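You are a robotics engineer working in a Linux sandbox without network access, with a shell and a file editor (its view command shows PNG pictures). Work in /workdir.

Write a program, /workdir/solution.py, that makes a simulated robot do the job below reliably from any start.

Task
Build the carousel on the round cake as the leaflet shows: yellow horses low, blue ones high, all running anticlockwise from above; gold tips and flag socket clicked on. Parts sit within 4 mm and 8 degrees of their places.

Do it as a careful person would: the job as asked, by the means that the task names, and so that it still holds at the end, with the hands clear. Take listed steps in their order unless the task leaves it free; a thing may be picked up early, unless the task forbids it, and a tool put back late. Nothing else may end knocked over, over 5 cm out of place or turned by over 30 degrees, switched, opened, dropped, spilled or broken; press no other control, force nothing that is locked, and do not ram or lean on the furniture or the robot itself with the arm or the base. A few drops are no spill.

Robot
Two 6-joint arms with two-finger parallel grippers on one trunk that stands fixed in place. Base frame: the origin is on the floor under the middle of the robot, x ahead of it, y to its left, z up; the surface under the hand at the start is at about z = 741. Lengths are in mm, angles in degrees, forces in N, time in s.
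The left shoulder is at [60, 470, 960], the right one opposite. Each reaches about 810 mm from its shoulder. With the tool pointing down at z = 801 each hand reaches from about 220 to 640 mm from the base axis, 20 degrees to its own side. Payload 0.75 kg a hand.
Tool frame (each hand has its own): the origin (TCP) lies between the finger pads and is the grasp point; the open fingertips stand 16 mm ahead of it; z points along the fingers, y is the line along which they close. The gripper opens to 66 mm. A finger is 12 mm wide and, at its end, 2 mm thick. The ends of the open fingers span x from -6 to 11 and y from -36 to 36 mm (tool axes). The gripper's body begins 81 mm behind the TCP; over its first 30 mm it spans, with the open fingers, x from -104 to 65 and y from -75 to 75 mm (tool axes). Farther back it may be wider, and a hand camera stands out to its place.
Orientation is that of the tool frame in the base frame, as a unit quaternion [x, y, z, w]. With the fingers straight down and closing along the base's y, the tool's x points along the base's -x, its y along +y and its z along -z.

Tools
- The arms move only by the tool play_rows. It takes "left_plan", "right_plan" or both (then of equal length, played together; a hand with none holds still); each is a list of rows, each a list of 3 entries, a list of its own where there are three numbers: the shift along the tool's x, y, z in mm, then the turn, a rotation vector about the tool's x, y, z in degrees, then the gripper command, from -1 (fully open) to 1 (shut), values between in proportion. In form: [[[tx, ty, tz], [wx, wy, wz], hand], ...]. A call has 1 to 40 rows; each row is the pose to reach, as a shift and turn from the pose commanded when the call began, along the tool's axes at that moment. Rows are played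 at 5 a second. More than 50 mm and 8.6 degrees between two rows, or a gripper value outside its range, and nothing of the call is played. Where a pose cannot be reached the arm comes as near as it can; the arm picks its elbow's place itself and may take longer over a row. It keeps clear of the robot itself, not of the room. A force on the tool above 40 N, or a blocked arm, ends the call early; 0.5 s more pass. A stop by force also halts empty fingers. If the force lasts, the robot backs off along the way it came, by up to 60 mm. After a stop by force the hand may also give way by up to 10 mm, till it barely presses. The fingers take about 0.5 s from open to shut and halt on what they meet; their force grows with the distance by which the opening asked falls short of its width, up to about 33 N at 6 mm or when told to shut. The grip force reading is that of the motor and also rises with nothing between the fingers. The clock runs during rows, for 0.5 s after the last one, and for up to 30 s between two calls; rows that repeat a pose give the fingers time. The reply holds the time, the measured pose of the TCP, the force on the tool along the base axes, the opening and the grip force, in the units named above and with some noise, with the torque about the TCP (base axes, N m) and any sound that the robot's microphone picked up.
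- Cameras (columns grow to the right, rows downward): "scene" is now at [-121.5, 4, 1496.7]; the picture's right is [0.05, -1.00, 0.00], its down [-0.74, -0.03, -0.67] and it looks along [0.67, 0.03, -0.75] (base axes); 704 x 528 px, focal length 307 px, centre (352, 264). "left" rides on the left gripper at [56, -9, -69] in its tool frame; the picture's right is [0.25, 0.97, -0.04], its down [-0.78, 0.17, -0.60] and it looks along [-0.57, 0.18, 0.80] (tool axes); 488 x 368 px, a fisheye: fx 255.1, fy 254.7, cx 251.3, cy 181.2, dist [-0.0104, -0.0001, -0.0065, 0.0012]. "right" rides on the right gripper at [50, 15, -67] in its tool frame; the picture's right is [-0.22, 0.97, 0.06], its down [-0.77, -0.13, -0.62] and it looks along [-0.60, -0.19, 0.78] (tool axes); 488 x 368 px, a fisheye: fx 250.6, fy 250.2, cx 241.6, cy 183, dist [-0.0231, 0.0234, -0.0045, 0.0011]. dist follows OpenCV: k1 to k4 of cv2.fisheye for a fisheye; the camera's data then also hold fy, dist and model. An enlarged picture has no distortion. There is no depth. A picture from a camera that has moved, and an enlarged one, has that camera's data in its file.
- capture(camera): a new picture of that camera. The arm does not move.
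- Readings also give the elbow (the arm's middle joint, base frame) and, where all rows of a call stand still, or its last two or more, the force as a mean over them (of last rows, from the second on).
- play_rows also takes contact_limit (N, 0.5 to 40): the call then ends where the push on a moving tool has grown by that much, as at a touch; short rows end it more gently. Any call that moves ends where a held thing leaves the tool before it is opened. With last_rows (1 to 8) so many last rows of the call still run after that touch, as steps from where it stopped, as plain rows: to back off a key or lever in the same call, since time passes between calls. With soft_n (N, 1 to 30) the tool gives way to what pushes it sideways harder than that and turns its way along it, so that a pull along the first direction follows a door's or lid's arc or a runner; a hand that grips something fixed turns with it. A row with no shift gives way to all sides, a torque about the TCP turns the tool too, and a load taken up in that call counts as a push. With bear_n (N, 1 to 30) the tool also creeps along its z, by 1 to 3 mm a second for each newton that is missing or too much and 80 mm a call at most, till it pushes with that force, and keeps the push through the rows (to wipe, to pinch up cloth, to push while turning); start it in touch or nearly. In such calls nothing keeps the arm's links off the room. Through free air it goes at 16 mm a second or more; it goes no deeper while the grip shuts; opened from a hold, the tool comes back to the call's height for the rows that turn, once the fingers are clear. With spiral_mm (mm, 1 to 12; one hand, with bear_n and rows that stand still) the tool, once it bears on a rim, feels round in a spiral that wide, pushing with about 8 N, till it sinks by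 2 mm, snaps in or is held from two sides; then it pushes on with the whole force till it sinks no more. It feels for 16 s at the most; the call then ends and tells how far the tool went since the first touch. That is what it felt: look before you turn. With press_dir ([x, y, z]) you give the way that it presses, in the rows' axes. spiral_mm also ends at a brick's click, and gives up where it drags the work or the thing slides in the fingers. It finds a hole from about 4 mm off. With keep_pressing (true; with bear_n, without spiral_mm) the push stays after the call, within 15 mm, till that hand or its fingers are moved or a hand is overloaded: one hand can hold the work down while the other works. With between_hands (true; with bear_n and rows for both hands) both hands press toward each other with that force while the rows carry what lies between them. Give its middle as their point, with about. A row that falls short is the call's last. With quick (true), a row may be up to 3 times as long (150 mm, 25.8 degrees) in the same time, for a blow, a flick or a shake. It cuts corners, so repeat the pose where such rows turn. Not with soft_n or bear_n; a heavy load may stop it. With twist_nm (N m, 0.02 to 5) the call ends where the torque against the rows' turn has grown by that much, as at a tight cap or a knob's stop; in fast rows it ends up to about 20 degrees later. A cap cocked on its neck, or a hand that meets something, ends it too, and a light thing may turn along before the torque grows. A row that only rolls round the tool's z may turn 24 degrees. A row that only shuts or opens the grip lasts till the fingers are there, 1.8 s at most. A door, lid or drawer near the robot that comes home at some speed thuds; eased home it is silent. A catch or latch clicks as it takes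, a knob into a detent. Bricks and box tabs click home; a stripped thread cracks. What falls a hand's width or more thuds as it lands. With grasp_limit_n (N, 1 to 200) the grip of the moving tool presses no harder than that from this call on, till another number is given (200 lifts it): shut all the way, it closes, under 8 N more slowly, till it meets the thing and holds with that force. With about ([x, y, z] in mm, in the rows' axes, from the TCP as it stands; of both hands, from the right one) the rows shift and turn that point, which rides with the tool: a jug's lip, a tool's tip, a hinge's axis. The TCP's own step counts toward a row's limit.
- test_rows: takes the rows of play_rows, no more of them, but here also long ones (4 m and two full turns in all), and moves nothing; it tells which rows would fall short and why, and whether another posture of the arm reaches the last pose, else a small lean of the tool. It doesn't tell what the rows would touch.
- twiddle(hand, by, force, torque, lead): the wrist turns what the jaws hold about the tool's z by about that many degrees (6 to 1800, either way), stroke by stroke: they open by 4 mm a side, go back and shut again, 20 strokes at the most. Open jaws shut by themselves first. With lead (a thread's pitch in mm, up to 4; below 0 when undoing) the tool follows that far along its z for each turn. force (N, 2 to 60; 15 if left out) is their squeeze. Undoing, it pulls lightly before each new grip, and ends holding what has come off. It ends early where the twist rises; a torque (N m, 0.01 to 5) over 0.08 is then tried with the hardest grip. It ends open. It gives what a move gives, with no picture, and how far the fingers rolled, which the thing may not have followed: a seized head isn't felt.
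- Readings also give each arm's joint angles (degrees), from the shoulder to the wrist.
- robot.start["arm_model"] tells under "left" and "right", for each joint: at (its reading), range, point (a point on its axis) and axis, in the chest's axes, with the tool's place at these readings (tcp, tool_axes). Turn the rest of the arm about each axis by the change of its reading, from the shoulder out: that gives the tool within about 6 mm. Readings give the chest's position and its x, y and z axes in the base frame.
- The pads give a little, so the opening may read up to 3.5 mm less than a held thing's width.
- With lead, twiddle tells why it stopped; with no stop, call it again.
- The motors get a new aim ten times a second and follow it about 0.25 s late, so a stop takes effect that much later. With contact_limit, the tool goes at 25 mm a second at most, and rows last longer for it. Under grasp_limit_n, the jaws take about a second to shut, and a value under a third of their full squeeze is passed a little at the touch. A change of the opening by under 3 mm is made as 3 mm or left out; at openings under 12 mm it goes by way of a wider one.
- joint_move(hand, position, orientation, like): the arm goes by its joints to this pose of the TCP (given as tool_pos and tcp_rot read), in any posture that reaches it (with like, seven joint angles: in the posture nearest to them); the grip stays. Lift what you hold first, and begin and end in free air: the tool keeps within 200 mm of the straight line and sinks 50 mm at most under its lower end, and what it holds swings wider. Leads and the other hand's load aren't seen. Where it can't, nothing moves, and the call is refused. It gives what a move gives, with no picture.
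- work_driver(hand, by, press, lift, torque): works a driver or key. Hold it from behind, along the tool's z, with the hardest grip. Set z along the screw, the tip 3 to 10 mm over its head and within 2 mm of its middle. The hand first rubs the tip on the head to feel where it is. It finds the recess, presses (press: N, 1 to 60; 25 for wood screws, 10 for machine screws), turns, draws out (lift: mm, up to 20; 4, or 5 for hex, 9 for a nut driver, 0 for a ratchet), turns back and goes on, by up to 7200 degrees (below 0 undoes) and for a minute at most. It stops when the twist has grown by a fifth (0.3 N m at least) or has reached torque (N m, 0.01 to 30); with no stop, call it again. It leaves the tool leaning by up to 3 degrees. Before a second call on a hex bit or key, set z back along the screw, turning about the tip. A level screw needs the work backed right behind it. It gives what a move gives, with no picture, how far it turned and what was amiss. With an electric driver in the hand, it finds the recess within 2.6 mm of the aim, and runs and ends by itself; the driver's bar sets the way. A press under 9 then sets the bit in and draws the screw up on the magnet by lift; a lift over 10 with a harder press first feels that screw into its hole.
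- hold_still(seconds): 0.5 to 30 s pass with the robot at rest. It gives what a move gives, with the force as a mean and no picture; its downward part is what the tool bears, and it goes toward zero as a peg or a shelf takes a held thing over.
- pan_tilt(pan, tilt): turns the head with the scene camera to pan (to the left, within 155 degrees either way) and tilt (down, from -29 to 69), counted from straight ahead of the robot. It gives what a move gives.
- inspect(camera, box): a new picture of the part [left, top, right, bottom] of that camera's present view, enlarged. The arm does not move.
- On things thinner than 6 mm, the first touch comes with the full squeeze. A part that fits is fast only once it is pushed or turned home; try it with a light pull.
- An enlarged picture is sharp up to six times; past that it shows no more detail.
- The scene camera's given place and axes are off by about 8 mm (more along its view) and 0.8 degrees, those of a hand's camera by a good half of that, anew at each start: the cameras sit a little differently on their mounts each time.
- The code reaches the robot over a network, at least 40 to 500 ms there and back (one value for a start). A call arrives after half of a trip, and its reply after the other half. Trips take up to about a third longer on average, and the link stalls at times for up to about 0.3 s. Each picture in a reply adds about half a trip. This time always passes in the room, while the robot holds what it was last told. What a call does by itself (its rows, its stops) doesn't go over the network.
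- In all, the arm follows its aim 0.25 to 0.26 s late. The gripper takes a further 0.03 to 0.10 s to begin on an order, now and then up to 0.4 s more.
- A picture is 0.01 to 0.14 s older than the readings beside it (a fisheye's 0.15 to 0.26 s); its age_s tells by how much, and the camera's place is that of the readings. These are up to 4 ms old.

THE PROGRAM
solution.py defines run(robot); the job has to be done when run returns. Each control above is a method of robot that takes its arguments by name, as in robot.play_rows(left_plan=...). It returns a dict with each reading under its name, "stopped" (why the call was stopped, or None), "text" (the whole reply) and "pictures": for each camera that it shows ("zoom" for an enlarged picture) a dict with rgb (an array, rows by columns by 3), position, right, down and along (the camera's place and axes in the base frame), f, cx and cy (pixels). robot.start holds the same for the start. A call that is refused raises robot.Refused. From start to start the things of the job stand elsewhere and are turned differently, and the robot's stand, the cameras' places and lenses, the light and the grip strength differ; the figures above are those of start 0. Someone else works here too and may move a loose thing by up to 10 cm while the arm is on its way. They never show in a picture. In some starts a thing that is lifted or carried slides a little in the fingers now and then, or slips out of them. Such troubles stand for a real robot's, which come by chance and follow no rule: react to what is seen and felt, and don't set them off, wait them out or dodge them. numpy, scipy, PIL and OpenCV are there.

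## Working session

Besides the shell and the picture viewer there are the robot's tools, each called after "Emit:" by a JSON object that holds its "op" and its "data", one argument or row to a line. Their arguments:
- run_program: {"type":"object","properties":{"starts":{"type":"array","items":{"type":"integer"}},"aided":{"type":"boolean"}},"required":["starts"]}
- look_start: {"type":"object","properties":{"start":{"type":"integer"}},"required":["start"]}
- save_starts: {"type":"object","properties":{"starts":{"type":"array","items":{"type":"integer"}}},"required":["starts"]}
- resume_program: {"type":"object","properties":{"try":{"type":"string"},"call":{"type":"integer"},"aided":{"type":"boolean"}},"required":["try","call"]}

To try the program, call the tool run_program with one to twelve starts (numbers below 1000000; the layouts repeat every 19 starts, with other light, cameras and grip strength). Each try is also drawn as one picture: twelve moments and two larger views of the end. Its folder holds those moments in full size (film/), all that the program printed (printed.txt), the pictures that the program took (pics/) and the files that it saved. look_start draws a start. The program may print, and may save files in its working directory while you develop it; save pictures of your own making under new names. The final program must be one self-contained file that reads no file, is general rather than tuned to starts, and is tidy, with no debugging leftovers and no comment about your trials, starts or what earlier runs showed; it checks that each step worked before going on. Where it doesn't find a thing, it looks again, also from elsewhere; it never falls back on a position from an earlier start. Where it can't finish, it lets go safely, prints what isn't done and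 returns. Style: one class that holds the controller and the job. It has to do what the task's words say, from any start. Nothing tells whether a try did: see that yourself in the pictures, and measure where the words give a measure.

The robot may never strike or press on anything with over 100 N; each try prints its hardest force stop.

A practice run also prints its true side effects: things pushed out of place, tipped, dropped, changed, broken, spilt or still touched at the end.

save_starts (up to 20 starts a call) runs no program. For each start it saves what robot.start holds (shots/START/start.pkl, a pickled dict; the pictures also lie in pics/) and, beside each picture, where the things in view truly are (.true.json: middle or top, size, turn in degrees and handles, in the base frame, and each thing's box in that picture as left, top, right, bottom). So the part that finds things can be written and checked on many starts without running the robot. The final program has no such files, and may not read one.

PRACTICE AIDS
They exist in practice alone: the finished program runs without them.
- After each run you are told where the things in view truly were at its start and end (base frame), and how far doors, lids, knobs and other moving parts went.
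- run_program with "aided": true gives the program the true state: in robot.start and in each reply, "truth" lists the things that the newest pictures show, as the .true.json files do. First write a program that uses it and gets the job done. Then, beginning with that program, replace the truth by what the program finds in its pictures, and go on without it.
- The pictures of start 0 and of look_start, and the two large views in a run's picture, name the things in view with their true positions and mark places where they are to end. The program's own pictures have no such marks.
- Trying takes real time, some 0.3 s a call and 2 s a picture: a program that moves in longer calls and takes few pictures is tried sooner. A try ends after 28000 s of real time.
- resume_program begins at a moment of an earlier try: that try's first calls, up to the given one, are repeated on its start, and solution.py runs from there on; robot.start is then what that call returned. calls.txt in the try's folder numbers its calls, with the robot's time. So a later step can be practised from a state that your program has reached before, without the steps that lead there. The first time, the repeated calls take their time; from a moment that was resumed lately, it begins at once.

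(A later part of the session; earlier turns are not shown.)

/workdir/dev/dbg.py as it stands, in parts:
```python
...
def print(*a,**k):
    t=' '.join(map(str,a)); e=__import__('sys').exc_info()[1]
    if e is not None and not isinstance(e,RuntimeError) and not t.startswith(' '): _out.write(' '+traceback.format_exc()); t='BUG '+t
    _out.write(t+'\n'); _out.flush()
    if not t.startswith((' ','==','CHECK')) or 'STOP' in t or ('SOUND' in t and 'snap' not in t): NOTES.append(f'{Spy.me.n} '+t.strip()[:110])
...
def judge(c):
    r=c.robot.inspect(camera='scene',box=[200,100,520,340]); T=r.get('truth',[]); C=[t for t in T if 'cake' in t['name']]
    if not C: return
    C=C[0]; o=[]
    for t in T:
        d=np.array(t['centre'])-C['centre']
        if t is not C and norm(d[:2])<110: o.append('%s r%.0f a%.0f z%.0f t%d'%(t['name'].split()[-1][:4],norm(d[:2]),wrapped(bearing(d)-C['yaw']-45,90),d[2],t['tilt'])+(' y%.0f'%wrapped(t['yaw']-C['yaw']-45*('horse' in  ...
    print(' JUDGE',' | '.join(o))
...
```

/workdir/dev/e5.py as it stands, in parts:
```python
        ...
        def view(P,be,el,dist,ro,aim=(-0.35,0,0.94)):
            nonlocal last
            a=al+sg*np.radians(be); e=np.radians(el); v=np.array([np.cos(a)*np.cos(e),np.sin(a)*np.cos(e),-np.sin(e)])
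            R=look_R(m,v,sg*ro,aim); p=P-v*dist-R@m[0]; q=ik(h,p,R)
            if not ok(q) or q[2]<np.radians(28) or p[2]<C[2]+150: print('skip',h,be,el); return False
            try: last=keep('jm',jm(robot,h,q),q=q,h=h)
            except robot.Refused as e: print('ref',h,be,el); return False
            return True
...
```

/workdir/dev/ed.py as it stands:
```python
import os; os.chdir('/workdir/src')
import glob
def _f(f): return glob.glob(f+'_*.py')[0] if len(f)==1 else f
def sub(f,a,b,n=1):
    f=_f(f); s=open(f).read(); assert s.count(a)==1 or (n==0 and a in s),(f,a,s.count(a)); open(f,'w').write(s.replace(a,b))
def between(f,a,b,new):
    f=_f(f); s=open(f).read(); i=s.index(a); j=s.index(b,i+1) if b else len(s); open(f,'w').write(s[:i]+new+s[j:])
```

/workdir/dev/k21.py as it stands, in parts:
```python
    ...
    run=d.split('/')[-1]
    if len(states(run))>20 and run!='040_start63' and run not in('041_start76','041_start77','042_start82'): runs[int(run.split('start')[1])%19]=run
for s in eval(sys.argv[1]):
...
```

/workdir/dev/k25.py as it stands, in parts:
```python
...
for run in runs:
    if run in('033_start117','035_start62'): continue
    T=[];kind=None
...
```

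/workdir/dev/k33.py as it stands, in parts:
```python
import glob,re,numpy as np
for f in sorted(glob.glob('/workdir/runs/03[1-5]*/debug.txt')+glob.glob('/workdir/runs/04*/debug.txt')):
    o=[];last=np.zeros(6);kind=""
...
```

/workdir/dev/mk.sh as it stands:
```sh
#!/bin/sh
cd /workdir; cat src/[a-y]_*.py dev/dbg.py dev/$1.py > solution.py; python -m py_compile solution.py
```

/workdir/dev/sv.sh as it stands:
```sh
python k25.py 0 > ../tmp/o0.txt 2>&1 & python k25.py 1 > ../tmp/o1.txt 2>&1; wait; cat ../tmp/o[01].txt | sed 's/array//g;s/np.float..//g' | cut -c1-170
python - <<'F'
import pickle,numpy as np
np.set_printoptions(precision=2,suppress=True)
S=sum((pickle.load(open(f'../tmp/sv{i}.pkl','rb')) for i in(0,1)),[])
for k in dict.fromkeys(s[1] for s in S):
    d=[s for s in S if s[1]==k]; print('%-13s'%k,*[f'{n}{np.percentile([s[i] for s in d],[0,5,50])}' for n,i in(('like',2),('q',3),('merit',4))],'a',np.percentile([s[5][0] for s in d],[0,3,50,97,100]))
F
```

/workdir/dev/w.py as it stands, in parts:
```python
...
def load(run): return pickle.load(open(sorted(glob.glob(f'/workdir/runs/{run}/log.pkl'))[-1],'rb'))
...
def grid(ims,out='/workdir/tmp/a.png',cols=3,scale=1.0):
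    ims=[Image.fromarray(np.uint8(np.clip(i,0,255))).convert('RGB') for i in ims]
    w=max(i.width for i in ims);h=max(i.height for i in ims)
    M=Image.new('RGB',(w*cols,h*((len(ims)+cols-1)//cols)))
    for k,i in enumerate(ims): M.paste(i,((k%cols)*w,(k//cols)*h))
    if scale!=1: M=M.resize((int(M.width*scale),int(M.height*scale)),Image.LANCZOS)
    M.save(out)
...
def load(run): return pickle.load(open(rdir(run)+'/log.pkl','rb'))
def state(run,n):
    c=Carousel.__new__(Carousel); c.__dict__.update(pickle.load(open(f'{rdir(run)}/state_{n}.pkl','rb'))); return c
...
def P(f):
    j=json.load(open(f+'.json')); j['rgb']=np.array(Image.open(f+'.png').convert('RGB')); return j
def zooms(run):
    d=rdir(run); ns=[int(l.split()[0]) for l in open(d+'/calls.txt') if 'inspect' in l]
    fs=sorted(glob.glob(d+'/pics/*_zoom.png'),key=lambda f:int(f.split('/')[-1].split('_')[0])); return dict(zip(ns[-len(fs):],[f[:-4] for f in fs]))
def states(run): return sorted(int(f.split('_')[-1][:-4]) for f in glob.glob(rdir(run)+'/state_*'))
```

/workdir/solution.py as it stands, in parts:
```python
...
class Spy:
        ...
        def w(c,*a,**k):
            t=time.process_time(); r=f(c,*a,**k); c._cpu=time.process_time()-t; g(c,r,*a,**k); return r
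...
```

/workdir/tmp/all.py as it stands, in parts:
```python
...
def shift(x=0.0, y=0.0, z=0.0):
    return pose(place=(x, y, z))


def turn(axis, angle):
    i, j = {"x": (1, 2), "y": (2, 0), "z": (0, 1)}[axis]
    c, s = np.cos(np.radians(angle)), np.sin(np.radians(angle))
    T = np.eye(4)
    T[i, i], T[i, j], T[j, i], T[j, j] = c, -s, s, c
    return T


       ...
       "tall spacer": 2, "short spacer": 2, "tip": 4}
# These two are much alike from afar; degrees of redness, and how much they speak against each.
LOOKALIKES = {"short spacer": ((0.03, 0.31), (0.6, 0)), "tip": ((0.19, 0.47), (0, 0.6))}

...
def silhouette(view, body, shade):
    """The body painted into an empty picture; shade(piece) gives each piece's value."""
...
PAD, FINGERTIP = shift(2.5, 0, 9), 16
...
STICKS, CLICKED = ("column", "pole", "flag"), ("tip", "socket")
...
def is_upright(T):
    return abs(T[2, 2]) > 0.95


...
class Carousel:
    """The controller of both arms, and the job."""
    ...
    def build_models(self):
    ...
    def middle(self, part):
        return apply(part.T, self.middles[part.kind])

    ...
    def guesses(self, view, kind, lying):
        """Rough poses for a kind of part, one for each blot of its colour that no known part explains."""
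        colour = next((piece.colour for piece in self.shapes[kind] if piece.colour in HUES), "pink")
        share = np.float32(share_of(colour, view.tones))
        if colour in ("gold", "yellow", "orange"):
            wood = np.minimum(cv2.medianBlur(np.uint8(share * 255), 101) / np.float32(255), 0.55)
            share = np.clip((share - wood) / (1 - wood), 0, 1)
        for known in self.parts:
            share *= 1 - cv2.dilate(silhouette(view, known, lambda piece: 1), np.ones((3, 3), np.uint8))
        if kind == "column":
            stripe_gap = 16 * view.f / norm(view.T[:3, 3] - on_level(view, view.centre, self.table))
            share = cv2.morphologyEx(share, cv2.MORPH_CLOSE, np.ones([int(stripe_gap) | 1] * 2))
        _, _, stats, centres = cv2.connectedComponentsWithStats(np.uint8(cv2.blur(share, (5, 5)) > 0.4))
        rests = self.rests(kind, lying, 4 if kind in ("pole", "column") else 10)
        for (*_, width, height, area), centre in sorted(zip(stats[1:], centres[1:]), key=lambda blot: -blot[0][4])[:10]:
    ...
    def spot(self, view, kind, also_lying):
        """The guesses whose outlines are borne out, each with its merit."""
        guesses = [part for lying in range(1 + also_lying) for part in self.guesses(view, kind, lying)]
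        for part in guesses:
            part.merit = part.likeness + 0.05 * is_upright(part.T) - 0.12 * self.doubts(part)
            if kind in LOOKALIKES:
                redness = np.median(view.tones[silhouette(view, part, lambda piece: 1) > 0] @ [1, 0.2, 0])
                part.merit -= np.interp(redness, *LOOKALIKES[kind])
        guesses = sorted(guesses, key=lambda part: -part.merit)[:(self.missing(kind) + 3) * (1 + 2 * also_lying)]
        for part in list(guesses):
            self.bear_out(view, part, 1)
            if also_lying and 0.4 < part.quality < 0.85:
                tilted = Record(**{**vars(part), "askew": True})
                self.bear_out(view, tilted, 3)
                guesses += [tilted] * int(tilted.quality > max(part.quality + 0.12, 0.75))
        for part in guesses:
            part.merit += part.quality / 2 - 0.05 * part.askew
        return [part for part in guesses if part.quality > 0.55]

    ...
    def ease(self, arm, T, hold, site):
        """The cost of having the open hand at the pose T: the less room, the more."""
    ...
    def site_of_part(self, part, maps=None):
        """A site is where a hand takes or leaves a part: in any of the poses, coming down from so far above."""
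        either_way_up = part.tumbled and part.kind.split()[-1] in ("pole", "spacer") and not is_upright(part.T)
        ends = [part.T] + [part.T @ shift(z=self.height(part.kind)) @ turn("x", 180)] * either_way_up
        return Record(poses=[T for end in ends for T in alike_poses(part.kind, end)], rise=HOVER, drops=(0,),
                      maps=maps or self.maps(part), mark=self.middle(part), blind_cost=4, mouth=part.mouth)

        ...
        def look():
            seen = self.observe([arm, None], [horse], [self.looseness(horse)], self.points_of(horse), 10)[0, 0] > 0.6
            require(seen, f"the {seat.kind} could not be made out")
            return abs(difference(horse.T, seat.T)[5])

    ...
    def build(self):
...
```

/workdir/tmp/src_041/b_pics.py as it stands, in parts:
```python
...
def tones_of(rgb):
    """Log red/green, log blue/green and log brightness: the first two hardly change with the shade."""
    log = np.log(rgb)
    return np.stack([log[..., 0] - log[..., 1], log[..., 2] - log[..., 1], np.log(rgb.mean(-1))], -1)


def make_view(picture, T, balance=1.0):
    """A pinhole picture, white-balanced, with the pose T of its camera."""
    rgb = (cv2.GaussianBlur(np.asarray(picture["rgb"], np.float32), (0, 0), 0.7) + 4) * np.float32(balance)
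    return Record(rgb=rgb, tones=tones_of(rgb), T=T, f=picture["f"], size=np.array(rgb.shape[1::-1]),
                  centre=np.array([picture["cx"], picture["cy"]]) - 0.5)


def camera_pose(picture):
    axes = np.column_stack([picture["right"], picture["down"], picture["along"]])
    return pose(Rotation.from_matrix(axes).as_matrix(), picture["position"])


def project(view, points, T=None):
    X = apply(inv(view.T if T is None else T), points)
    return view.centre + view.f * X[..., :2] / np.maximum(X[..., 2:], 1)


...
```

View /workdir/tmp/a.png

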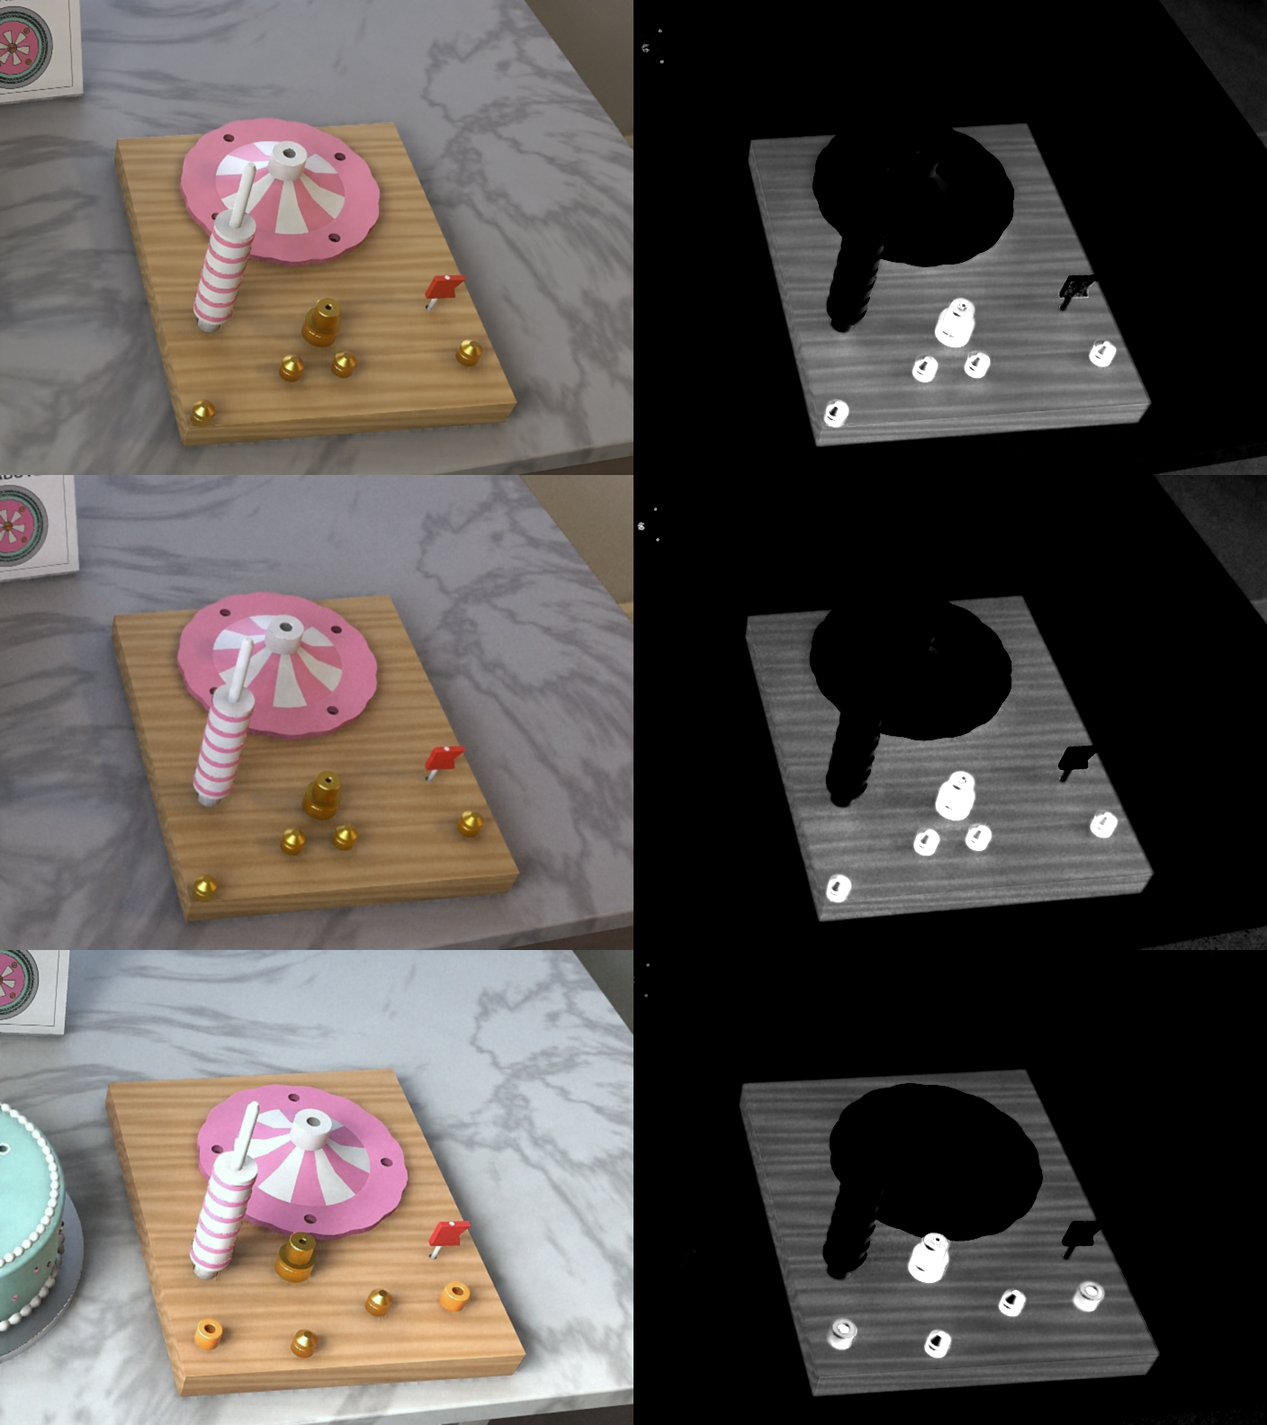

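```bash
cd /workdir/dev; cat > e1.py <<'F'
from ed import *
sub('o','''            wood = np.minimum(cv2.medianBlur(np.uint8(share * 255), 101) / np.float32(255), 0.55)
''','''            wood = cv2.dilate(cv2.medianBlur(np.uint8(np.minimum(share, 0.55) * 255), 101), np.ones((61, 61))) / np.float32(255)
''')
F
python e1.py; cd /workdir/dev; grep -n -A8 'def tones_of' ../src/b_pics.py; grep -n -A10 'def make_view' ../src/b_pics.py; cat > k36.py <<'F'
from w import *
import re
def head_views(run,c,n0,n1):
    Z=zooms(run); return [make_view(P(Z[z]),c.scene_camera,c.balance['scene']) for z in Z if n0<z<=n1 and norm(np.array(P(Z[z])['position'])-c.scene_camera[:3,3])<60]
runs=[r.split('/')[-1] for r in sorted(glob.glob('/workdir/runs/03[1235]*')+glob.glob('/workdir/runs/04*'))]
S=[]
for run in runs:
    if run in('033_start117','035_start62','041_start77','042_start84','042_start89') and 0 or len(states(run))<2: continue
    try:
        n=states(run)[0]; c=state(run,states(run)[1]); parts=c.parts; c.build_models(); vs=head_views(run,c,n,n+10)[1+run.startswith('042'):][:2]
        for p in parts:
            if p.kind in LOOKALIKES:
                v=vs[int(p.T[1,3]<0)]; m=silhouette(v,p,lambda q:1); x,y=np.int32(project(v,c.middle(p)))
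                S.append((run,p.kind,np.pad(v.rgb,((40,40),(40,40),(0,0)),'edge')[y:y+80,x:x+80],np.pad(m,40)[y:y+80,x:x+80],np.median(v.tones[...,2]),np.median(v.tones[silhouette(v,c.boards[int(p.T[1,3]<0)],lambda q:1)>0],0)))
    except Exception as e: print(run,repr(e)[:80])
pickle.dump(S,open('../tmp/look.pkl','wb'))
print(len(S))
for k in LOOKALIKES:
    d=[s for s in S if s[1]==k]; F=np.array([np.r_[np.median(tones_of(s[2])[s[3]>0],0),s[4],s[5]] for s in d])
    print(k,'red',np.percentile(F[:,:3]@[1,.2,0],[0,2,50,98,100]),'rel wood',np.percentile(F[:,2]-F[:,6],[0,2,50,98,100]),'rel pic',np.percentile(F[:,2]-F[:,3],[0,2,50,98,100]))
F
python k36.py
```

```text
4:def tones_of(rgb):
5-    """Log red/green, log blue/green and log brightness: the first two hardly change with the shade."""
6-    log = np.log(rgb)
7-    return np.stack([log[..., 0] - log[..., 1], log[..., 2] - log[..., 1], np.log(rgb.mean(-1))], -1)
8-
9-
10-def make_view(picture, T, balance=1.0):
11-    """A pinhole picture, white-balanced, with the pose T of its camera."""
12-    rgb = (cv2.GaussianBlur(np.asarray(picture["rgb"], np.float32), (0, 0), 0.7) + 4) * np.float32(balance)
10:def make_view(picture, T, balance=1.0):
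11-    """A pinhole picture, white-balanced, with the pose T of its camera."""
12-    rgb = (cv2.GaussianBlur(np.asarray(picture["rgb"], np.float32), (0, 0), 0.7) + 4) * np.float32(balance)
13-    return Record(rgb=rgb, tones=tones_of(rgb), T=T, f=picture["f"], size=np.array(rgb.shape[1::-1]),
14-                  centre=np.array([picture["cx"], picture["cy"]]) - 0.5)
15-
16-
17-def camera_pose(picture):
18-    axes = np.column_stack([picture["right"], picture["down"], picture["along"]])
19-    return pose(Rotation.from_matrix(axes).as_matrix(), picture["position"])
20-
406
short spacer red [0.16 0.19 0.36 0.49 0.53] rel wood [-0.6  -0.5  -0.23  0.06  0.11] rel pic [-0.71 -0.6  -0.25  0.17  0.36]
tip red [0.02 0.04 0.11 0.22 0.25] rel wood [-0.53 -0.48 -0.38 -0.24 -0.12] rel pic [-0.76 -0.65 -0.43 -0.2   0.05]
```

```bash
cd /workdir/dev; cat > k37.py <<'F'
from w import *
S=pickle.load(open('../tmp/look.pkl','rb'))
y=np.array([s[1]=='tip' for s in S]); F=[]
for s in S:
    t=tones_of(s[2]); m=np.uint8(s[3]); ring=cv2.dilate(m,np.ones((25,25)))>m
    i=t[m>0]; o=np.median(t[ring],0)
    F.append(np.r_[np.median(i,0),o,np.percentile(i[:,2],[10,25,75,95])])
F=np.array(F); names='a b L oa ob oL p10 p25 p75 p95'.split()
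def lda(X,tag):
    d=X[~y].mean(0)-X[y].mean(0); w=np.linalg.solve(np.atleast_2d(np.cov(X[y].T)+np.cov(X[~y].T)),d); w/=w[0]; z=X@w
    print(tag,w,'tip',np.percentile(z[y],[0,2,50,98,100]),'sp',np.percentile(z[~y],[0,2,50,98,100]),"d' %.1f"%((z[~y].mean()-z[y].mean())/np.sqrt((z[y].var()+z[~y].var())/2))); return z
lda(F[:,:2],'ab'); z=lda(np.c_[F[:,:2],F[:,2]-F[:,5]],'ab relL'); lda(F[:,:3],'abL'); lda(F[:,:3]-F[:,3:6],'rel all'); lda(np.c_[F[:,:2],F[:,9]-F[:,2]],'ab hi'); lda(np.c_[F[:,:2],F[:,9]-F[:,2],F[:,2]-F[:,5]],'ab hi relL');lda(F,'all')
z=F[:,:2]@[1,.2]
i=list(np.where(y)[0][np.argsort(-z[y])[:16]])+list(np.where(~y)[0][np.argsort(z[~y])[:16]])
grid([S[k][2] for k in i],cols=16,scale=1.3); print([S[k][0][-3:] for k in i])
F
python k37.py
```

```text
ab [1.   0.15] tip [0.05 0.08 0.15 0.26 0.29] sp [0.19 0.22 0.4  0.53 0.56] d' 3.4
ab relL [1.   0.12 0.23] tip [0.02 0.04 0.12 0.23 0.25] sp [0.14 0.22 0.39 0.55 0.58] d' 3.6
abL [1.   0.11 0.06] tip [0.35 0.38 0.46 0.57 0.6 ] sp [0.53 0.54 0.68 0.81 0.85] d' 3.6
rel all [1.   0.06 0.21] tip [-0.1  -0.07  0.    0.06  0.06] sp [0.01 0.04 0.23 0.36 0.38] d' 4.2
ab hi [ 1.    0.02 -0.71] tip [-0.49 -0.46 -0.29 -0.07 -0.06] sp [-0.13  0.02  0.25  0.42  0.5 ] d' 6.0
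ab hi relL [ 1.    0.04 -0.79 -0.24] tip [-0.54 -0.47 -0.31 -0.06 -0.04] sp [-0.14  0.05  0.24  0.39  0.46] d' 6.2
all [ 1.    0.14  0.57 -0.6  -0.48  0.09 -0.55  0.49  0.42 -1.15] tip [-1.34 -1.3  -1.09 -0.77 -0.75] sp [-0.93 -0.47 -0.25 -0.09 -0.02] d' 7.1
['t60', 't88', 't88', 't60', 't60', 't88', 't60', 't88', 't77', 't77', 't82', 't80', 't79', 't80', '105', 't82', 't82', 't82', 't44', 't44', 't44', 't44', 't44', 't44', 't49', 't74', 't74', 't77', 't77', 't43', 't43', 't78']
```

View /workdir/tmp/a.png

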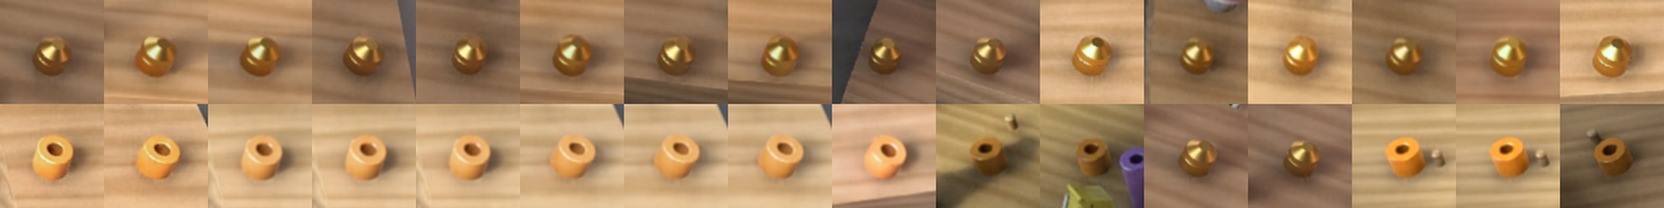

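```bash
cd /workdir/dev; cat > k37.py <<'F'
from w import *
S=[s for s in pickle.load(open('../tmp/look.pkl','rb')) if s[0]!='041_start77']
y=np.array([s[1]=='tip' for s in S]); F=[]
for s in S:
    t=tones_of(s[2]); i=t[s[3]>0]
    F.append(np.r_[np.median(i,0),np.percentile(i[:,2],[25,50,75,95,98,100])])
F=np.array(F)
def lda(X,tag):
    d=X[~y].mean(0)-X[y].mean(0); w=np.linalg.solve(np.atleast_2d(np.cov(X[y].T)+np.cov(X[~y].T)),d); w/=w[0]; z=X@w
    print(tag,w,'tip',np.percentile(z[y],[0,2,50,98,100]),'sp',np.percentile(z[~y],[0,2,50,98,100]),"d' %.1f"%((z[~y].mean()-z[y].mean())/np.sqrt((z[y].var()+z[~y].var())/2)),'in-run gap %.2f'%min(z[m&~y].min()-z[m&y].max() for r in {s[0] for s in S} for m in [np.array([s[0]==r for s in S])] if (m&~y).any())); return z
for lo in (3,4,5):
  for hi in (6,7,8): lda(np.c_[F[:,0],F[:,hi]-F[:,lo]],f'{lo}{hi}')
F
python k37.py
```

```text
36 [ 1.  -0.4] tip [-0.27 -0.21 -0.1   0.03  0.09] sp [0.04 0.09 0.26 0.42 0.51] d' 5.0 in-run gap 0.14
37 [ 1.   -0.38] tip [-0.31 -0.27 -0.12  0.02  0.06] sp [0.04 0.1  0.26 0.42 0.51] d' 5.0 in-run gap 0.11
38 [ 1.   -0.26] tip [-0.16 -0.15 -0.01  0.12  0.16] sp [0.12 0.15 0.3  0.47 0.53] d' 4.4 in-run gap 0.04
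46 [ 1.   -0.72] tip [-0.48 -0.45 -0.28 -0.06 -0.05] sp [-0.11  0.1   0.26  0.43  0.52] d' 6.5 in-run gap 0.26
47 [ 1.   -0.65] tip [-0.55 -0.5  -0.32 -0.06 -0.04] sp [-0.1   0.11  0.25  0.42  0.52] d' 6.4 in-run gap 0.26
48 [ 1.   -0.43] tip [-0.33 -0.3  -0.14  0.04  0.05] sp [0.02 0.13 0.27 0.45 0.52] d' 5.2 in-run gap 0.15
56 [ 1.  -1.5] tip [-0.99 -0.85 -0.54 -0.09 -0.04] sp [0.15 0.18 0.41 0.57 0.62] d' 6.8 in-run gap 0.43
57 [ 1.   -1.07] tip [-0.85 -0.78 -0.44 -0.04 -0.01] sp [0.11 0.14 0.39 0.54 0.59] d' 6.3 in-run gap 0.38
58 [ 1.   -0.57] tip [-0.38 -0.35 -0.13  0.09  0.1 ] sp [0.12 0.16 0.36 0.54 0.57] d' 5.0 in-run gap 0.14
```

```bash
cd /workdir/dev; cat > e1.py <<'F'
from ed import *
sub('o','''                redness = np.median(view.tones[silhouette(view, part, lambda piece: 1) > 0] @ [1, 0.2, 0])
                part.merit -= np.interp(redness, *LOOKALIKES[kind])
''','''                redness, _, brightness = view.tones[silhouette(view, part, lambda piece: 1) > 0].T
                glint = np.ptp(np.percentile(brightness, (75, 95)))
                part.merit -= np.interp(np.median(redness) - 1.5 * glint, *LOOKALIKES[kind])
''')
sub('c','''# These two are much alike from afar; degrees of redness, and how much they speak against each.
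LOOKALIKES = {"short spacer": ((0.03, 0.31), (0.6, 0)), "tip": ((0.19, 0.47), (0, 0.6))}''','''# These two are much alike from afar, but a spacer is redder and does not glint: degrees of that, and how they speak against each.
LOOKALIKES = {"short spacer": ((-0.4, 0.15), (0.6, 0)), "tip": ((-0.05, 0.5), (0, 0.6))}''')
F
python e1.py; cd /workdir/dev; sh sv.sh
```

```text
canopy        like[0.47 0.47 0.58] q[0.87 0.89 0.98] merit[0.95 1.01 1.12] a [0.12 0.31 0.4  0.49 0.51]
blue horse    like[0.6  0.65 0.71] q[0.66 0.87 0.99] merit[1.08 1.14 1.24] a [-0.52 -0.51 -0.42 -0.33 -0.32]
yellow horse  like[0.54 0.66 0.75] q[0.57 0.83 0.97] merit[0.88 1.16 1.28] a [0.08 0.09 0.18 0.29 0.32]
socket        like[0.65 0.72 0.83] q[0.97 0.99 1.  ] merit[1.2  1.26 1.38] a [0.19 0.26 0.32 0.44 0.45]
tall spacer   like[0.71 0.78 0.85] q[0.84 0.95 1.  ] merit[1.18 1.32 1.4 ] a [0.27 0.28 0.36 0.49 0.52]
short spacer  like[0.55 0.7  0.84] q[0.89 0.95 1.  ] merit[1.07 1.25 1.38] a [0.3  0.35 0.52 0.66 0.7 ]
tip           like[0.67 0.71 0.77] q[0.84 0.88 0.98] merit[1.19 1.22 1.31] a [0.16 0.22 0.28 0.38 0.42]
```

```bash
cd /workdir/dev; cat > xs.py <<'F'
_take=Carousel.take
def take(c,part,reach):
    arm,hold=reach.arm,reach.hold
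    if not getattr(part,'slid',0) and is_upright(part.T) and RNG.random()<(.7 if part.kind in STICKS else .45):
        site=c.site_of_part(part)
        for _ in range(8):
            a=RNG.choice([-1,1])*RNG.uniform(7,19); up=RNG.uniform(0,3 if part.kind in('tip','short spacer','canopy','socket') else 6)
            bad=Record(T=shift(z=up)@hold.T@PAD@turn('y',a)@inv(PAD),width=hold.width,cost=0)
            if c.ease(arm,reach.T@bad.T,bad,site)<np.inf:
                part.slid=1; print('SLIDE',part.kind,round(-a),round(up))
                _take(c,part,Record(**{**vars(reach),'hold':bad}))
                arm.grasp=inv(hold.T)@bad.T@arm.grasp; arm.hold=c.last_hold=hold; part.T=arm.T@arm.grasp; c.skip=RNG.random()<.5
                return
    _take(c,part,reach)
Carousel.take=take
_lih=Carousel.look_in_hand
def lih(c,arm):
    if getattr(c,'skip',0): c.skip=0; return True
    return _lih(c,arm)
Carousel.look_in_hand=lih
def experiment(c):
    global RNG; RNG=np.random.default_rng(int(abs(c.robot.start['left_tool_pos'][0]*1000+c.robot.start['right_tool_pos'][1]*10)))
    c.build(); judge(c); print('DONE',sum(bool(s.part) for s in c.seats),c.reply['t'])
F
sh mk.sh xs
```

```text
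(no output)
```

Emit:
{"op": "run_program", "data": {
  "starts": [87,81,84,89,82,91],
  "aided": true
}}

```text
start 87: the program ran to its end; ended at 2279 s after 1172 calls; force stops 0; side effects: none; picture: runs/043_start87/film.png
truly, at the start (base frame, mm): round mint cake middle [428.0, -76.0, 783.0], turned -12.0 degrees; striped column middle [337.0, -275.0, 840.0], turned 91.0 degrees; carousel pole middle [545.0, 342.0, 822.0], turned -89.0 degrees; short spacer middle [271.0, -299.0, 776.0], turned 101.0 degrees; sugar horse middle [387.0, 329.0, 792.0], turned -82.0 degrees; carousel pole middle [547.0, 281.0, 822.0], turned -89.0 degrees; tall spacer middle [472.0, 322.0, 786.0], turned 54.0 degrees; sugar horse middle [315.0, 187.0, 792.0], turned -102.0 degrees; carousel pole middle [548.0, 224.0, 822.0], turned -89.0 degrees; short spacer middle [451.0, 271.0, 776.0], turned -65.0 degrees; sugar horse middle [345.0, 314.0, 792.0], turned -68.0 degrees; carousel pole middle [543.0, 172.0, 822.0], turned -98.0 degrees; tall spacer middle [481.0, 155.0, 786.0], turned -155.0 degrees; sugar horse middle [397.0, 220.0, 792.0], turned -166.0 degrees; carousel canopy middle [453.0, -341.0, 790.0], turned -1.0 degrees; sugar flag middle [358.0, -438.0, 777.0], turned -82.0 degrees
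truly, at the end (base frame, mm): round mint cake middle [429.0, -76.0, 783.0], turned -12.0 degrees; striped column middle [428.0, -76.0, 872.0], turned 179.0 degrees; carousel pole middle [480.0, -43.0, 854.0], turned -96.0 degrees; short spacer middle [377.0, -109.0, 823.0], turned -5.0 degrees; sugar horse middle [376.0, -109.0, 851.0], turned -58.0 degrees; carousel pole middle [462.0, -128.0, 854.0], turned -156.0 degrees; tall spacer middle [396.0, -23.0, 832.0], turned 48.0 degrees; sugar horse middle [396.0, -23.0, 870.0], turned -145.0 degrees; carousel pole middle [377.0, -109.0, 854.0], turned -69.0 degrees; short spacer middle [481.0, -43.0, 823.0], turned 169.0 degrees; sugar horse middle [481.0, -43.0, 851.0], turned 122.0 degrees; carousel pole middle [396.0, -23.0, 854.0], turned -47.0 degrees; tall spacer middle [461.0, -128.0, 832.0], turned 148.0 degrees; sugar horse middle [462.0, -128.0, 870.0], turned 31.0 degrees; carousel canopy middle [429.0, -75.0, 928.0], turned 77.0 degrees; sugar flag middle [430.0, -73.0, 991.0], turned 79.0 degrees
18 notes

start 81: the program ran to its end; ended at 2271 s after 1182 calls; force stops 0; side effects: none; picture: runs/043_start81/film.png
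truly, at the start (base frame, mm): round mint cake middle [467.0, 72.0, 782.0], turned 118.0 degrees; striped column middle [505.0, -203.0, 840.0], turned 46.0 degrees; carousel pole middle [630.0, 463.0, 821.0], turned -97.0 degrees; short spacer middle [544.0, 412.0, 775.0], turned -175.0 degrees; sugar horse middle [419.0, 410.0, 790.0], turned 167.0 degrees; carousel pole middle [636.0, 405.0, 821.0], turned -86.0 degrees; tall spacer middle [575.0, 448.0, 784.0], turned 11.0 degrees; sugar horse middle [500.0, 398.0, 790.0], turned 99.0 degrees; carousel pole middle [640.0, 347.0, 821.0], turned -86.0 degrees; short spacer middle [568.0, 360.0, 775.0], turned 101.0 degrees; sugar horse middle [506.0, 292.0, 790.0], turned -9.0 degrees; carousel pole middle [645.0, 289.0, 821.0], turned -86.0 degrees; tall spacer middle [573.0, 272.0, 784.0], turned 101.0 degrees; sugar horse middle [408.0, 320.0, 790.0], turned -93.0 degrees; carousel canopy middle [612.0, -290.0, 789.0], turned 63.0 degrees; sugar flag middle [472.0, -369.0, 775.0], turned -96.0 degrees
truly, at the end (base frame, mm): round mint cake middle [467.0, 72.0, 782.0], turned 118.0 degrees; striped column middle [467.0, 72.0, 873.0], turned 109.0 degrees; carousel pole middle [528.0, 55.0, 854.0], turned -140.0 degrees; short spacer middle [406.0, 90.0, 822.0], turned -79.0 degrees; sugar horse middle [528.0, 55.0, 852.0], turned 74.0 degrees; carousel pole middle [484.0, 132.0, 854.0], turned -117.0 degrees; tall spacer middle [448.0, 11.0, 832.0], turned 55.0 degrees; sugar horse middle [485.0, 133.0, 871.0], turned 163.0 degrees; carousel pole middle [449.0, 12.0, 854.0], turned -118.0 degrees; short spacer middle [528.0, 55.0, 822.0], turned 83.0 degrees; sugar horse middle [407.0, 91.0, 852.0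], turned -105.0 degrees; carousel pole middle [407.0, 90.0, 854.0], turned -125.0 degrees; tall spacer middle [485.0, 133.0, 832.0], turned 104.0 degrees; sugar horse middle [448.0, 11.0, 871.0], turned -17.0 degrees; carousel canopy middle [467.0, 71.0, 930.0], turned 29.0 degrees; sugar flag middle [464.0, 70.0, 996.0], turned -152.0 degrees
30 notes

start 84: the program ran to its end; ended at 2185 s after 1219 calls; force stops 0; side effects: none; picture: runs/043_start84/film.png
truly, at the start (base frame, mm): round mint cake middle [510.0, -9.0, 769.0], turned 178.0 degrees; striped column middle [361.0, -254.0, 825.0], turned 87.0 degrees; carousel pole middle [671.0, 396.0, 807.0], turned -99.0 degrees; short spacer middle [569.0, 346.0, 762.0], turned 170.0 degrees; sugar horse middle [466.0, 395.0, 777.0], turned -94.0 degrees; carousel pole middle [663.0, 337.0, 807.0], turned -72.0 degrees; tall spacer middle [580.0, 402.0, 771.0], turned 155.0 degrees; sugar horse middle [509.0, 391.0, 777.0], turned 79.0 degrees; carousel pole middle [654.0, 282.0, 807.0], turned -65.0 degrees; short spacer middle [594.0, 288.0, 762.0], turned -141.0 degrees; sugar horse middle [491.0, 269.0, 777.0], turned 119.0 degrees; carousel pole middle [639.0, 228.0, 807.0], turned -90.0 degrees; tall spacer middle [566.0, 263.0, 771.0], turned -178.0 degrees; sugar horse middle [437.0, 288.0, 777.0], turned -84.0 degrees; carousel canopy middle [471.0, -336.0, 776.0], turned -79.0 degrees; sugar flag middle [345.0, -417.0, 762.0], turned -83.0 degrees
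truly, at the end (base frame, mm): round mint cake middle [503.0, -1.0, 769.0], turned 178.0 degrees; striped column middle [503.0, -1.0, 857.0], turned 165.0 degrees; carousel pole middle [544.0, -47.0, 839.0], turned -104.0 degrees; short spacer middle [457.0, -43.0, 808.0], turned 138.0 degrees; sugar horse middle [548.0, 40.0, 836.0], turned 133.0 degrees; carousel pole middle [548.0, 39.0, 839.0], turned -36.0 degrees; carousel pole middle [461.0, 43.0, 839.0], turned -151.0 degrees; short spacer middle [548.0, 40.0, 808.0], turned -172.0 degrees; sugar horse middle [457.0, -42.0, 836.0], turned -49.0 degrees; carousel pole middle [457.0, -43.0, 839.0], turned -149.0 degrees; tall spacer middle [461.0, 44.0, 817.0], turned 163.0 degrees; sugar horse middle [461.0, 44.0, 855.0], turned -137.0 degrees; carousel canopy middle [503.0, -1.0, 912.0], turned -94.0 degrees; sugar flag middle [502.0, -5.0, 976.0], turned -92.0 degrees; pole tip middle [461.0, 43.0, 909.0], turned 179.0 degrees; pole tip middle [543.0, -48.0, 909.0], turned -103.0 degrees
24 notes

start 89: the program ran to its end; ended at 2138 s after 1095 calls; force stops 0; side effects: none; picture: runs/043_start89/film.png
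truly, at the start (base frame, mm): round mint cake middle [443.0, -8.0, 776.0], turned -65.0 degrees; striped column middle [429.0, -189.0, 836.0], turned -40.0 degrees; carousel pole middle [576.0, 396.0, 817.0], turned -82.0 degrees; short spacer middle [466.0, 345.0, 769.0], turned -172.0 degrees; sugar horse middle [349.0, 430.0, 785.0], turned -40.0 degrees; carousel pole middle [553.0, 340.0, 817.0], turned -151.0 degrees; tall spacer middle [509.0, 406.0, 779.0], turned -48.0 degrees; sugar horse middle [300.0, 315.0, 785.0], turned 116.0 degrees; carousel pole middle [539.0, 278.0, 817.0], turned -107.0 degrees; short spacer middle [477.0, 311.0, 769.0], turned -141.0 degrees; sugar horse middle [442.0, 393.0, 785.0], turned -142.0 degrees; carousel pole middle [518.0, 224.0, 817.0], turned -74.0 degrees; tall spacer middle [430.0, 230.0, 779.0], turned 62.0 degrees; sugar horse middle [383.0, 307.0, 785.0], turned -179.0 degrees; carousel canopy middle [521.0, -288.0, 784.0], turned -59.0 degrees; sugar flag middle [409.0, -360.0, 770.0], turned -79.0 degrees
truly, at the end (base frame, mm): round mint cake middle [443.0, -8.0, 776.0], turned -65.0 degrees; striped column middle [443.0, -7.0, 870.0], turned -54.0 degrees; carousel pole middle [383.0, 15.0, 851.0], turned -99.0 degrees; short spacer middle [504.0, -30.0, 818.0], turned -92.0 degrees; sugar horse middle [504.0, -30.0, 848.0], turned 70.0 degrees; carousel pole middle [504.0, -30.0, 851.0], turned 103.0 degrees; tall spacer middle [420.0, -68.0, 828.0], turned 11.0 degrees; sugar horse middle [466.0, 54.0, 868.0], turned 162.0 degrees; carousel pole middle [466.0, 54.0, 851.0], turned 169.0 degrees; short spacer middle [382.0, 15.0, 818.0], turned 167.0 degrees; sugar horse middle [383.0, 15.0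, 848.0], turned -111.0 degrees; carousel pole middle [420.0, -68.0, 851.0], turned -140.0 degrees; tall spacer middle [465.0, 53.0, 828.0], turned -48.0 degrees; sugar horse middle [420.0, -68.0, 868.0], turned -19.0 degrees; carousel canopy middle [444.0, -7.0, 928.0], turned 23.0 degrees; sugar flag middle [446.0, -5.0, 996.0], turned 26.0 degrees
16 notes

start 82: the program ran to its end; ended at 2281 s after 1342 calls; force stops 0; side effects: none; picture: runs/043_start82/film.png
truly, at the start (base frame, mm): round mint cake middle [506.0, -32.0, 772.0], turned -109.0 degrees; striped column middle [460.0, -233.0, 831.0], turned 167.0 degrees; carousel pole middle [608.0, 423.0, 812.0], turned -85.0 degrees; short spacer middle [399.0, -224.0, 764.0], turned 27.0 degrees; sugar horse middle [456.0, 281.0, 780.0], turned 37.0 degrees; carousel pole middle [613.0, 363.0, 812.0], turned -108.0 degrees; tall spacer middle [537.0, 431.0, 774.0], turned -175.0 degrees; sugar horse middle [370.0, 381.0, 780.0], turned -110.0 degrees; carousel pole middle [618.0, 305.0, 812.0], turned -85.0 degrees; short spacer middle [430.0, -402.0, 764.0], turned -85.0 degrees; sugar horse middle [379.0, 277.0, 780.0], turned -76.0 degrees; carousel pole middle [624.0, 246.0, 812.0], turned -106.0 degrees; tall spacer middle [538.0, 249.0, 774.0], turned -39.0 degrees; sugar horse middle [452.0, 398.0, 780.0], turned 166.0 degrees; carousel canopy middle [566.0, -323.0, 779.0], turned 39.0 degrees; sugar flag middle [472.0, -403.0, 765.0], turned -86.0 degrees
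truly, at the end (base frame, mm): round mint cake middle [506.0, -32.0, 772.0], turned -109.0 degrees; striped column middle [506.0, -31.0, 864.0], turned -152.0 degrees; carousel pole middle [536.0, -89.0, 845.0], turned -98.0 degrees; short spacer middle [564.0, -3.0, 813.0], turned -47.0 degrees; sugar horse middle [449.0, -61.0, 842.0], turned -58.0 degrees; carousel pole middle [450.0, -61.0, 845.0], turned -147.0 degrees; tall spacer middle [478.0, 25.0, 822.0], turned 41.0 degrees; sugar horse middle [535.0, -88.0, 862.0], turned 4.0 degrees; carousel pole middle [477.0, 26.0, 845.0], turned -165.0 degrees; short spacer middle [449.0, -60.0, 813.0], turned -11.0 degrees; sugar horse middle [564.0, -4.0, 842.0], turned 118.0 degrees; carousel pole middle [564.0, -4.0, 845.0], turned -164.0 degrees; tall spacer middle [535.0, -89.0, 822.0], turned 4.0 degrees; sugar horse middle [478.0, 26.0, 862.0], turned -151.0 degrees; carousel canopy middle [507.0, -31.0, 922.0], turned 71.0 degrees; sugar flag middle [508.0, -28.0, 988.0], turned 72.0 degrees
27 notes

start 91: the program ran to its end; ended at 2373 s after 1320 calls; force stops 0; side effects: none; picture: runs/043_start91/film.png
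truly, at the start (base frame, mm): round mint cake middle [574.0, 4.0, 786.0], turned -98.0 degrees; striped column middle [466.0, -225.0, 845.0], turned 61.0 degrees; carousel pole middle [660.0, 462.0, 826.0], turned -66.0 degrees; short spacer middle [578.0, 381.0, 778.0], turned -147.0 degrees; sugar horse middle [443.0, 397.0, 795.0], turned -105.0 degrees; carousel pole middle [657.0, 401.0, 826.0], turned -126.0 degrees; tall spacer middle [608.0, 442.0, 788.0], turned 155.0 degrees; sugar horse middle [507.0, 444.0, 795.0], turned -28.0 degrees; carousel pole middle [664.0, 338.0, 826.0], turned -88.0 degrees; short spacer middle [586.0, 337.0, 778.0], turned -35.0 degrees; sugar horse middle [527.0, 303.0, 795.0], turned -99.0 degrees; carousel pole middle [661.0, 281.0, 826.0], turned -85.0 degrees; tall spacer middle [583.0, 305.0, 788.0], turned -98.0 degrees; sugar horse middle [438.0, 301.0, 795.0], turned 81.0 degrees; carousel canopy middle [597.0, -295.0, 793.0], turned 117.0 degrees; sugar flag middle [491.0, -396.0, 779.0], turned -82.0 degrees
truly, at the end (base frame, mm): round mint cake middle [572.0, 5.0, 786.0], turned -98.0 degrees; striped column middle [572.0, 5.0, 879.0], turned 130.0 degrees; carousel pole middle [533.0, 55.0, 860.0], turned -109.0 degrees; short spacer middle [522.0, -35.0, 827.0], turned -71.0 degrees; sugar horse middle [521.0, -36.0, 857.0], turned -54.0 degrees; tall spacer middle [611.0, -48.0, 837.0], turned 148.0 degrees; sugar horse middle [533.0, 55.0, 877.0], turned -143.0 degrees; carousel pole middle [522.0, -36.0, 860.0], turned -132.0 degrees; tall spacer middle [533.0, 55.0, 837.0], turned -89.0 degrees; sugar horse middle [613.0, -48.0, 877.0], turned 35.0 degrees; carousel canopy middle [573.0, 4.0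, 937.0], turned 84.0 degrees; sugar flag middle [572.0, 1.0, 1005.0], turned -95.0 degrees; pole tip middle [532.0, 53.0, 934.0], turned -178.0 degrees; pole tip middle [613.0, -48.0, 934.0], turned 179.0 degrees; pole tip middle [523.0, -38.0, 934.0], turned -56.0 degrees; pole tip middle [624.0, 44.0, 934.0], turned 124.0 degrees
16 notes
```

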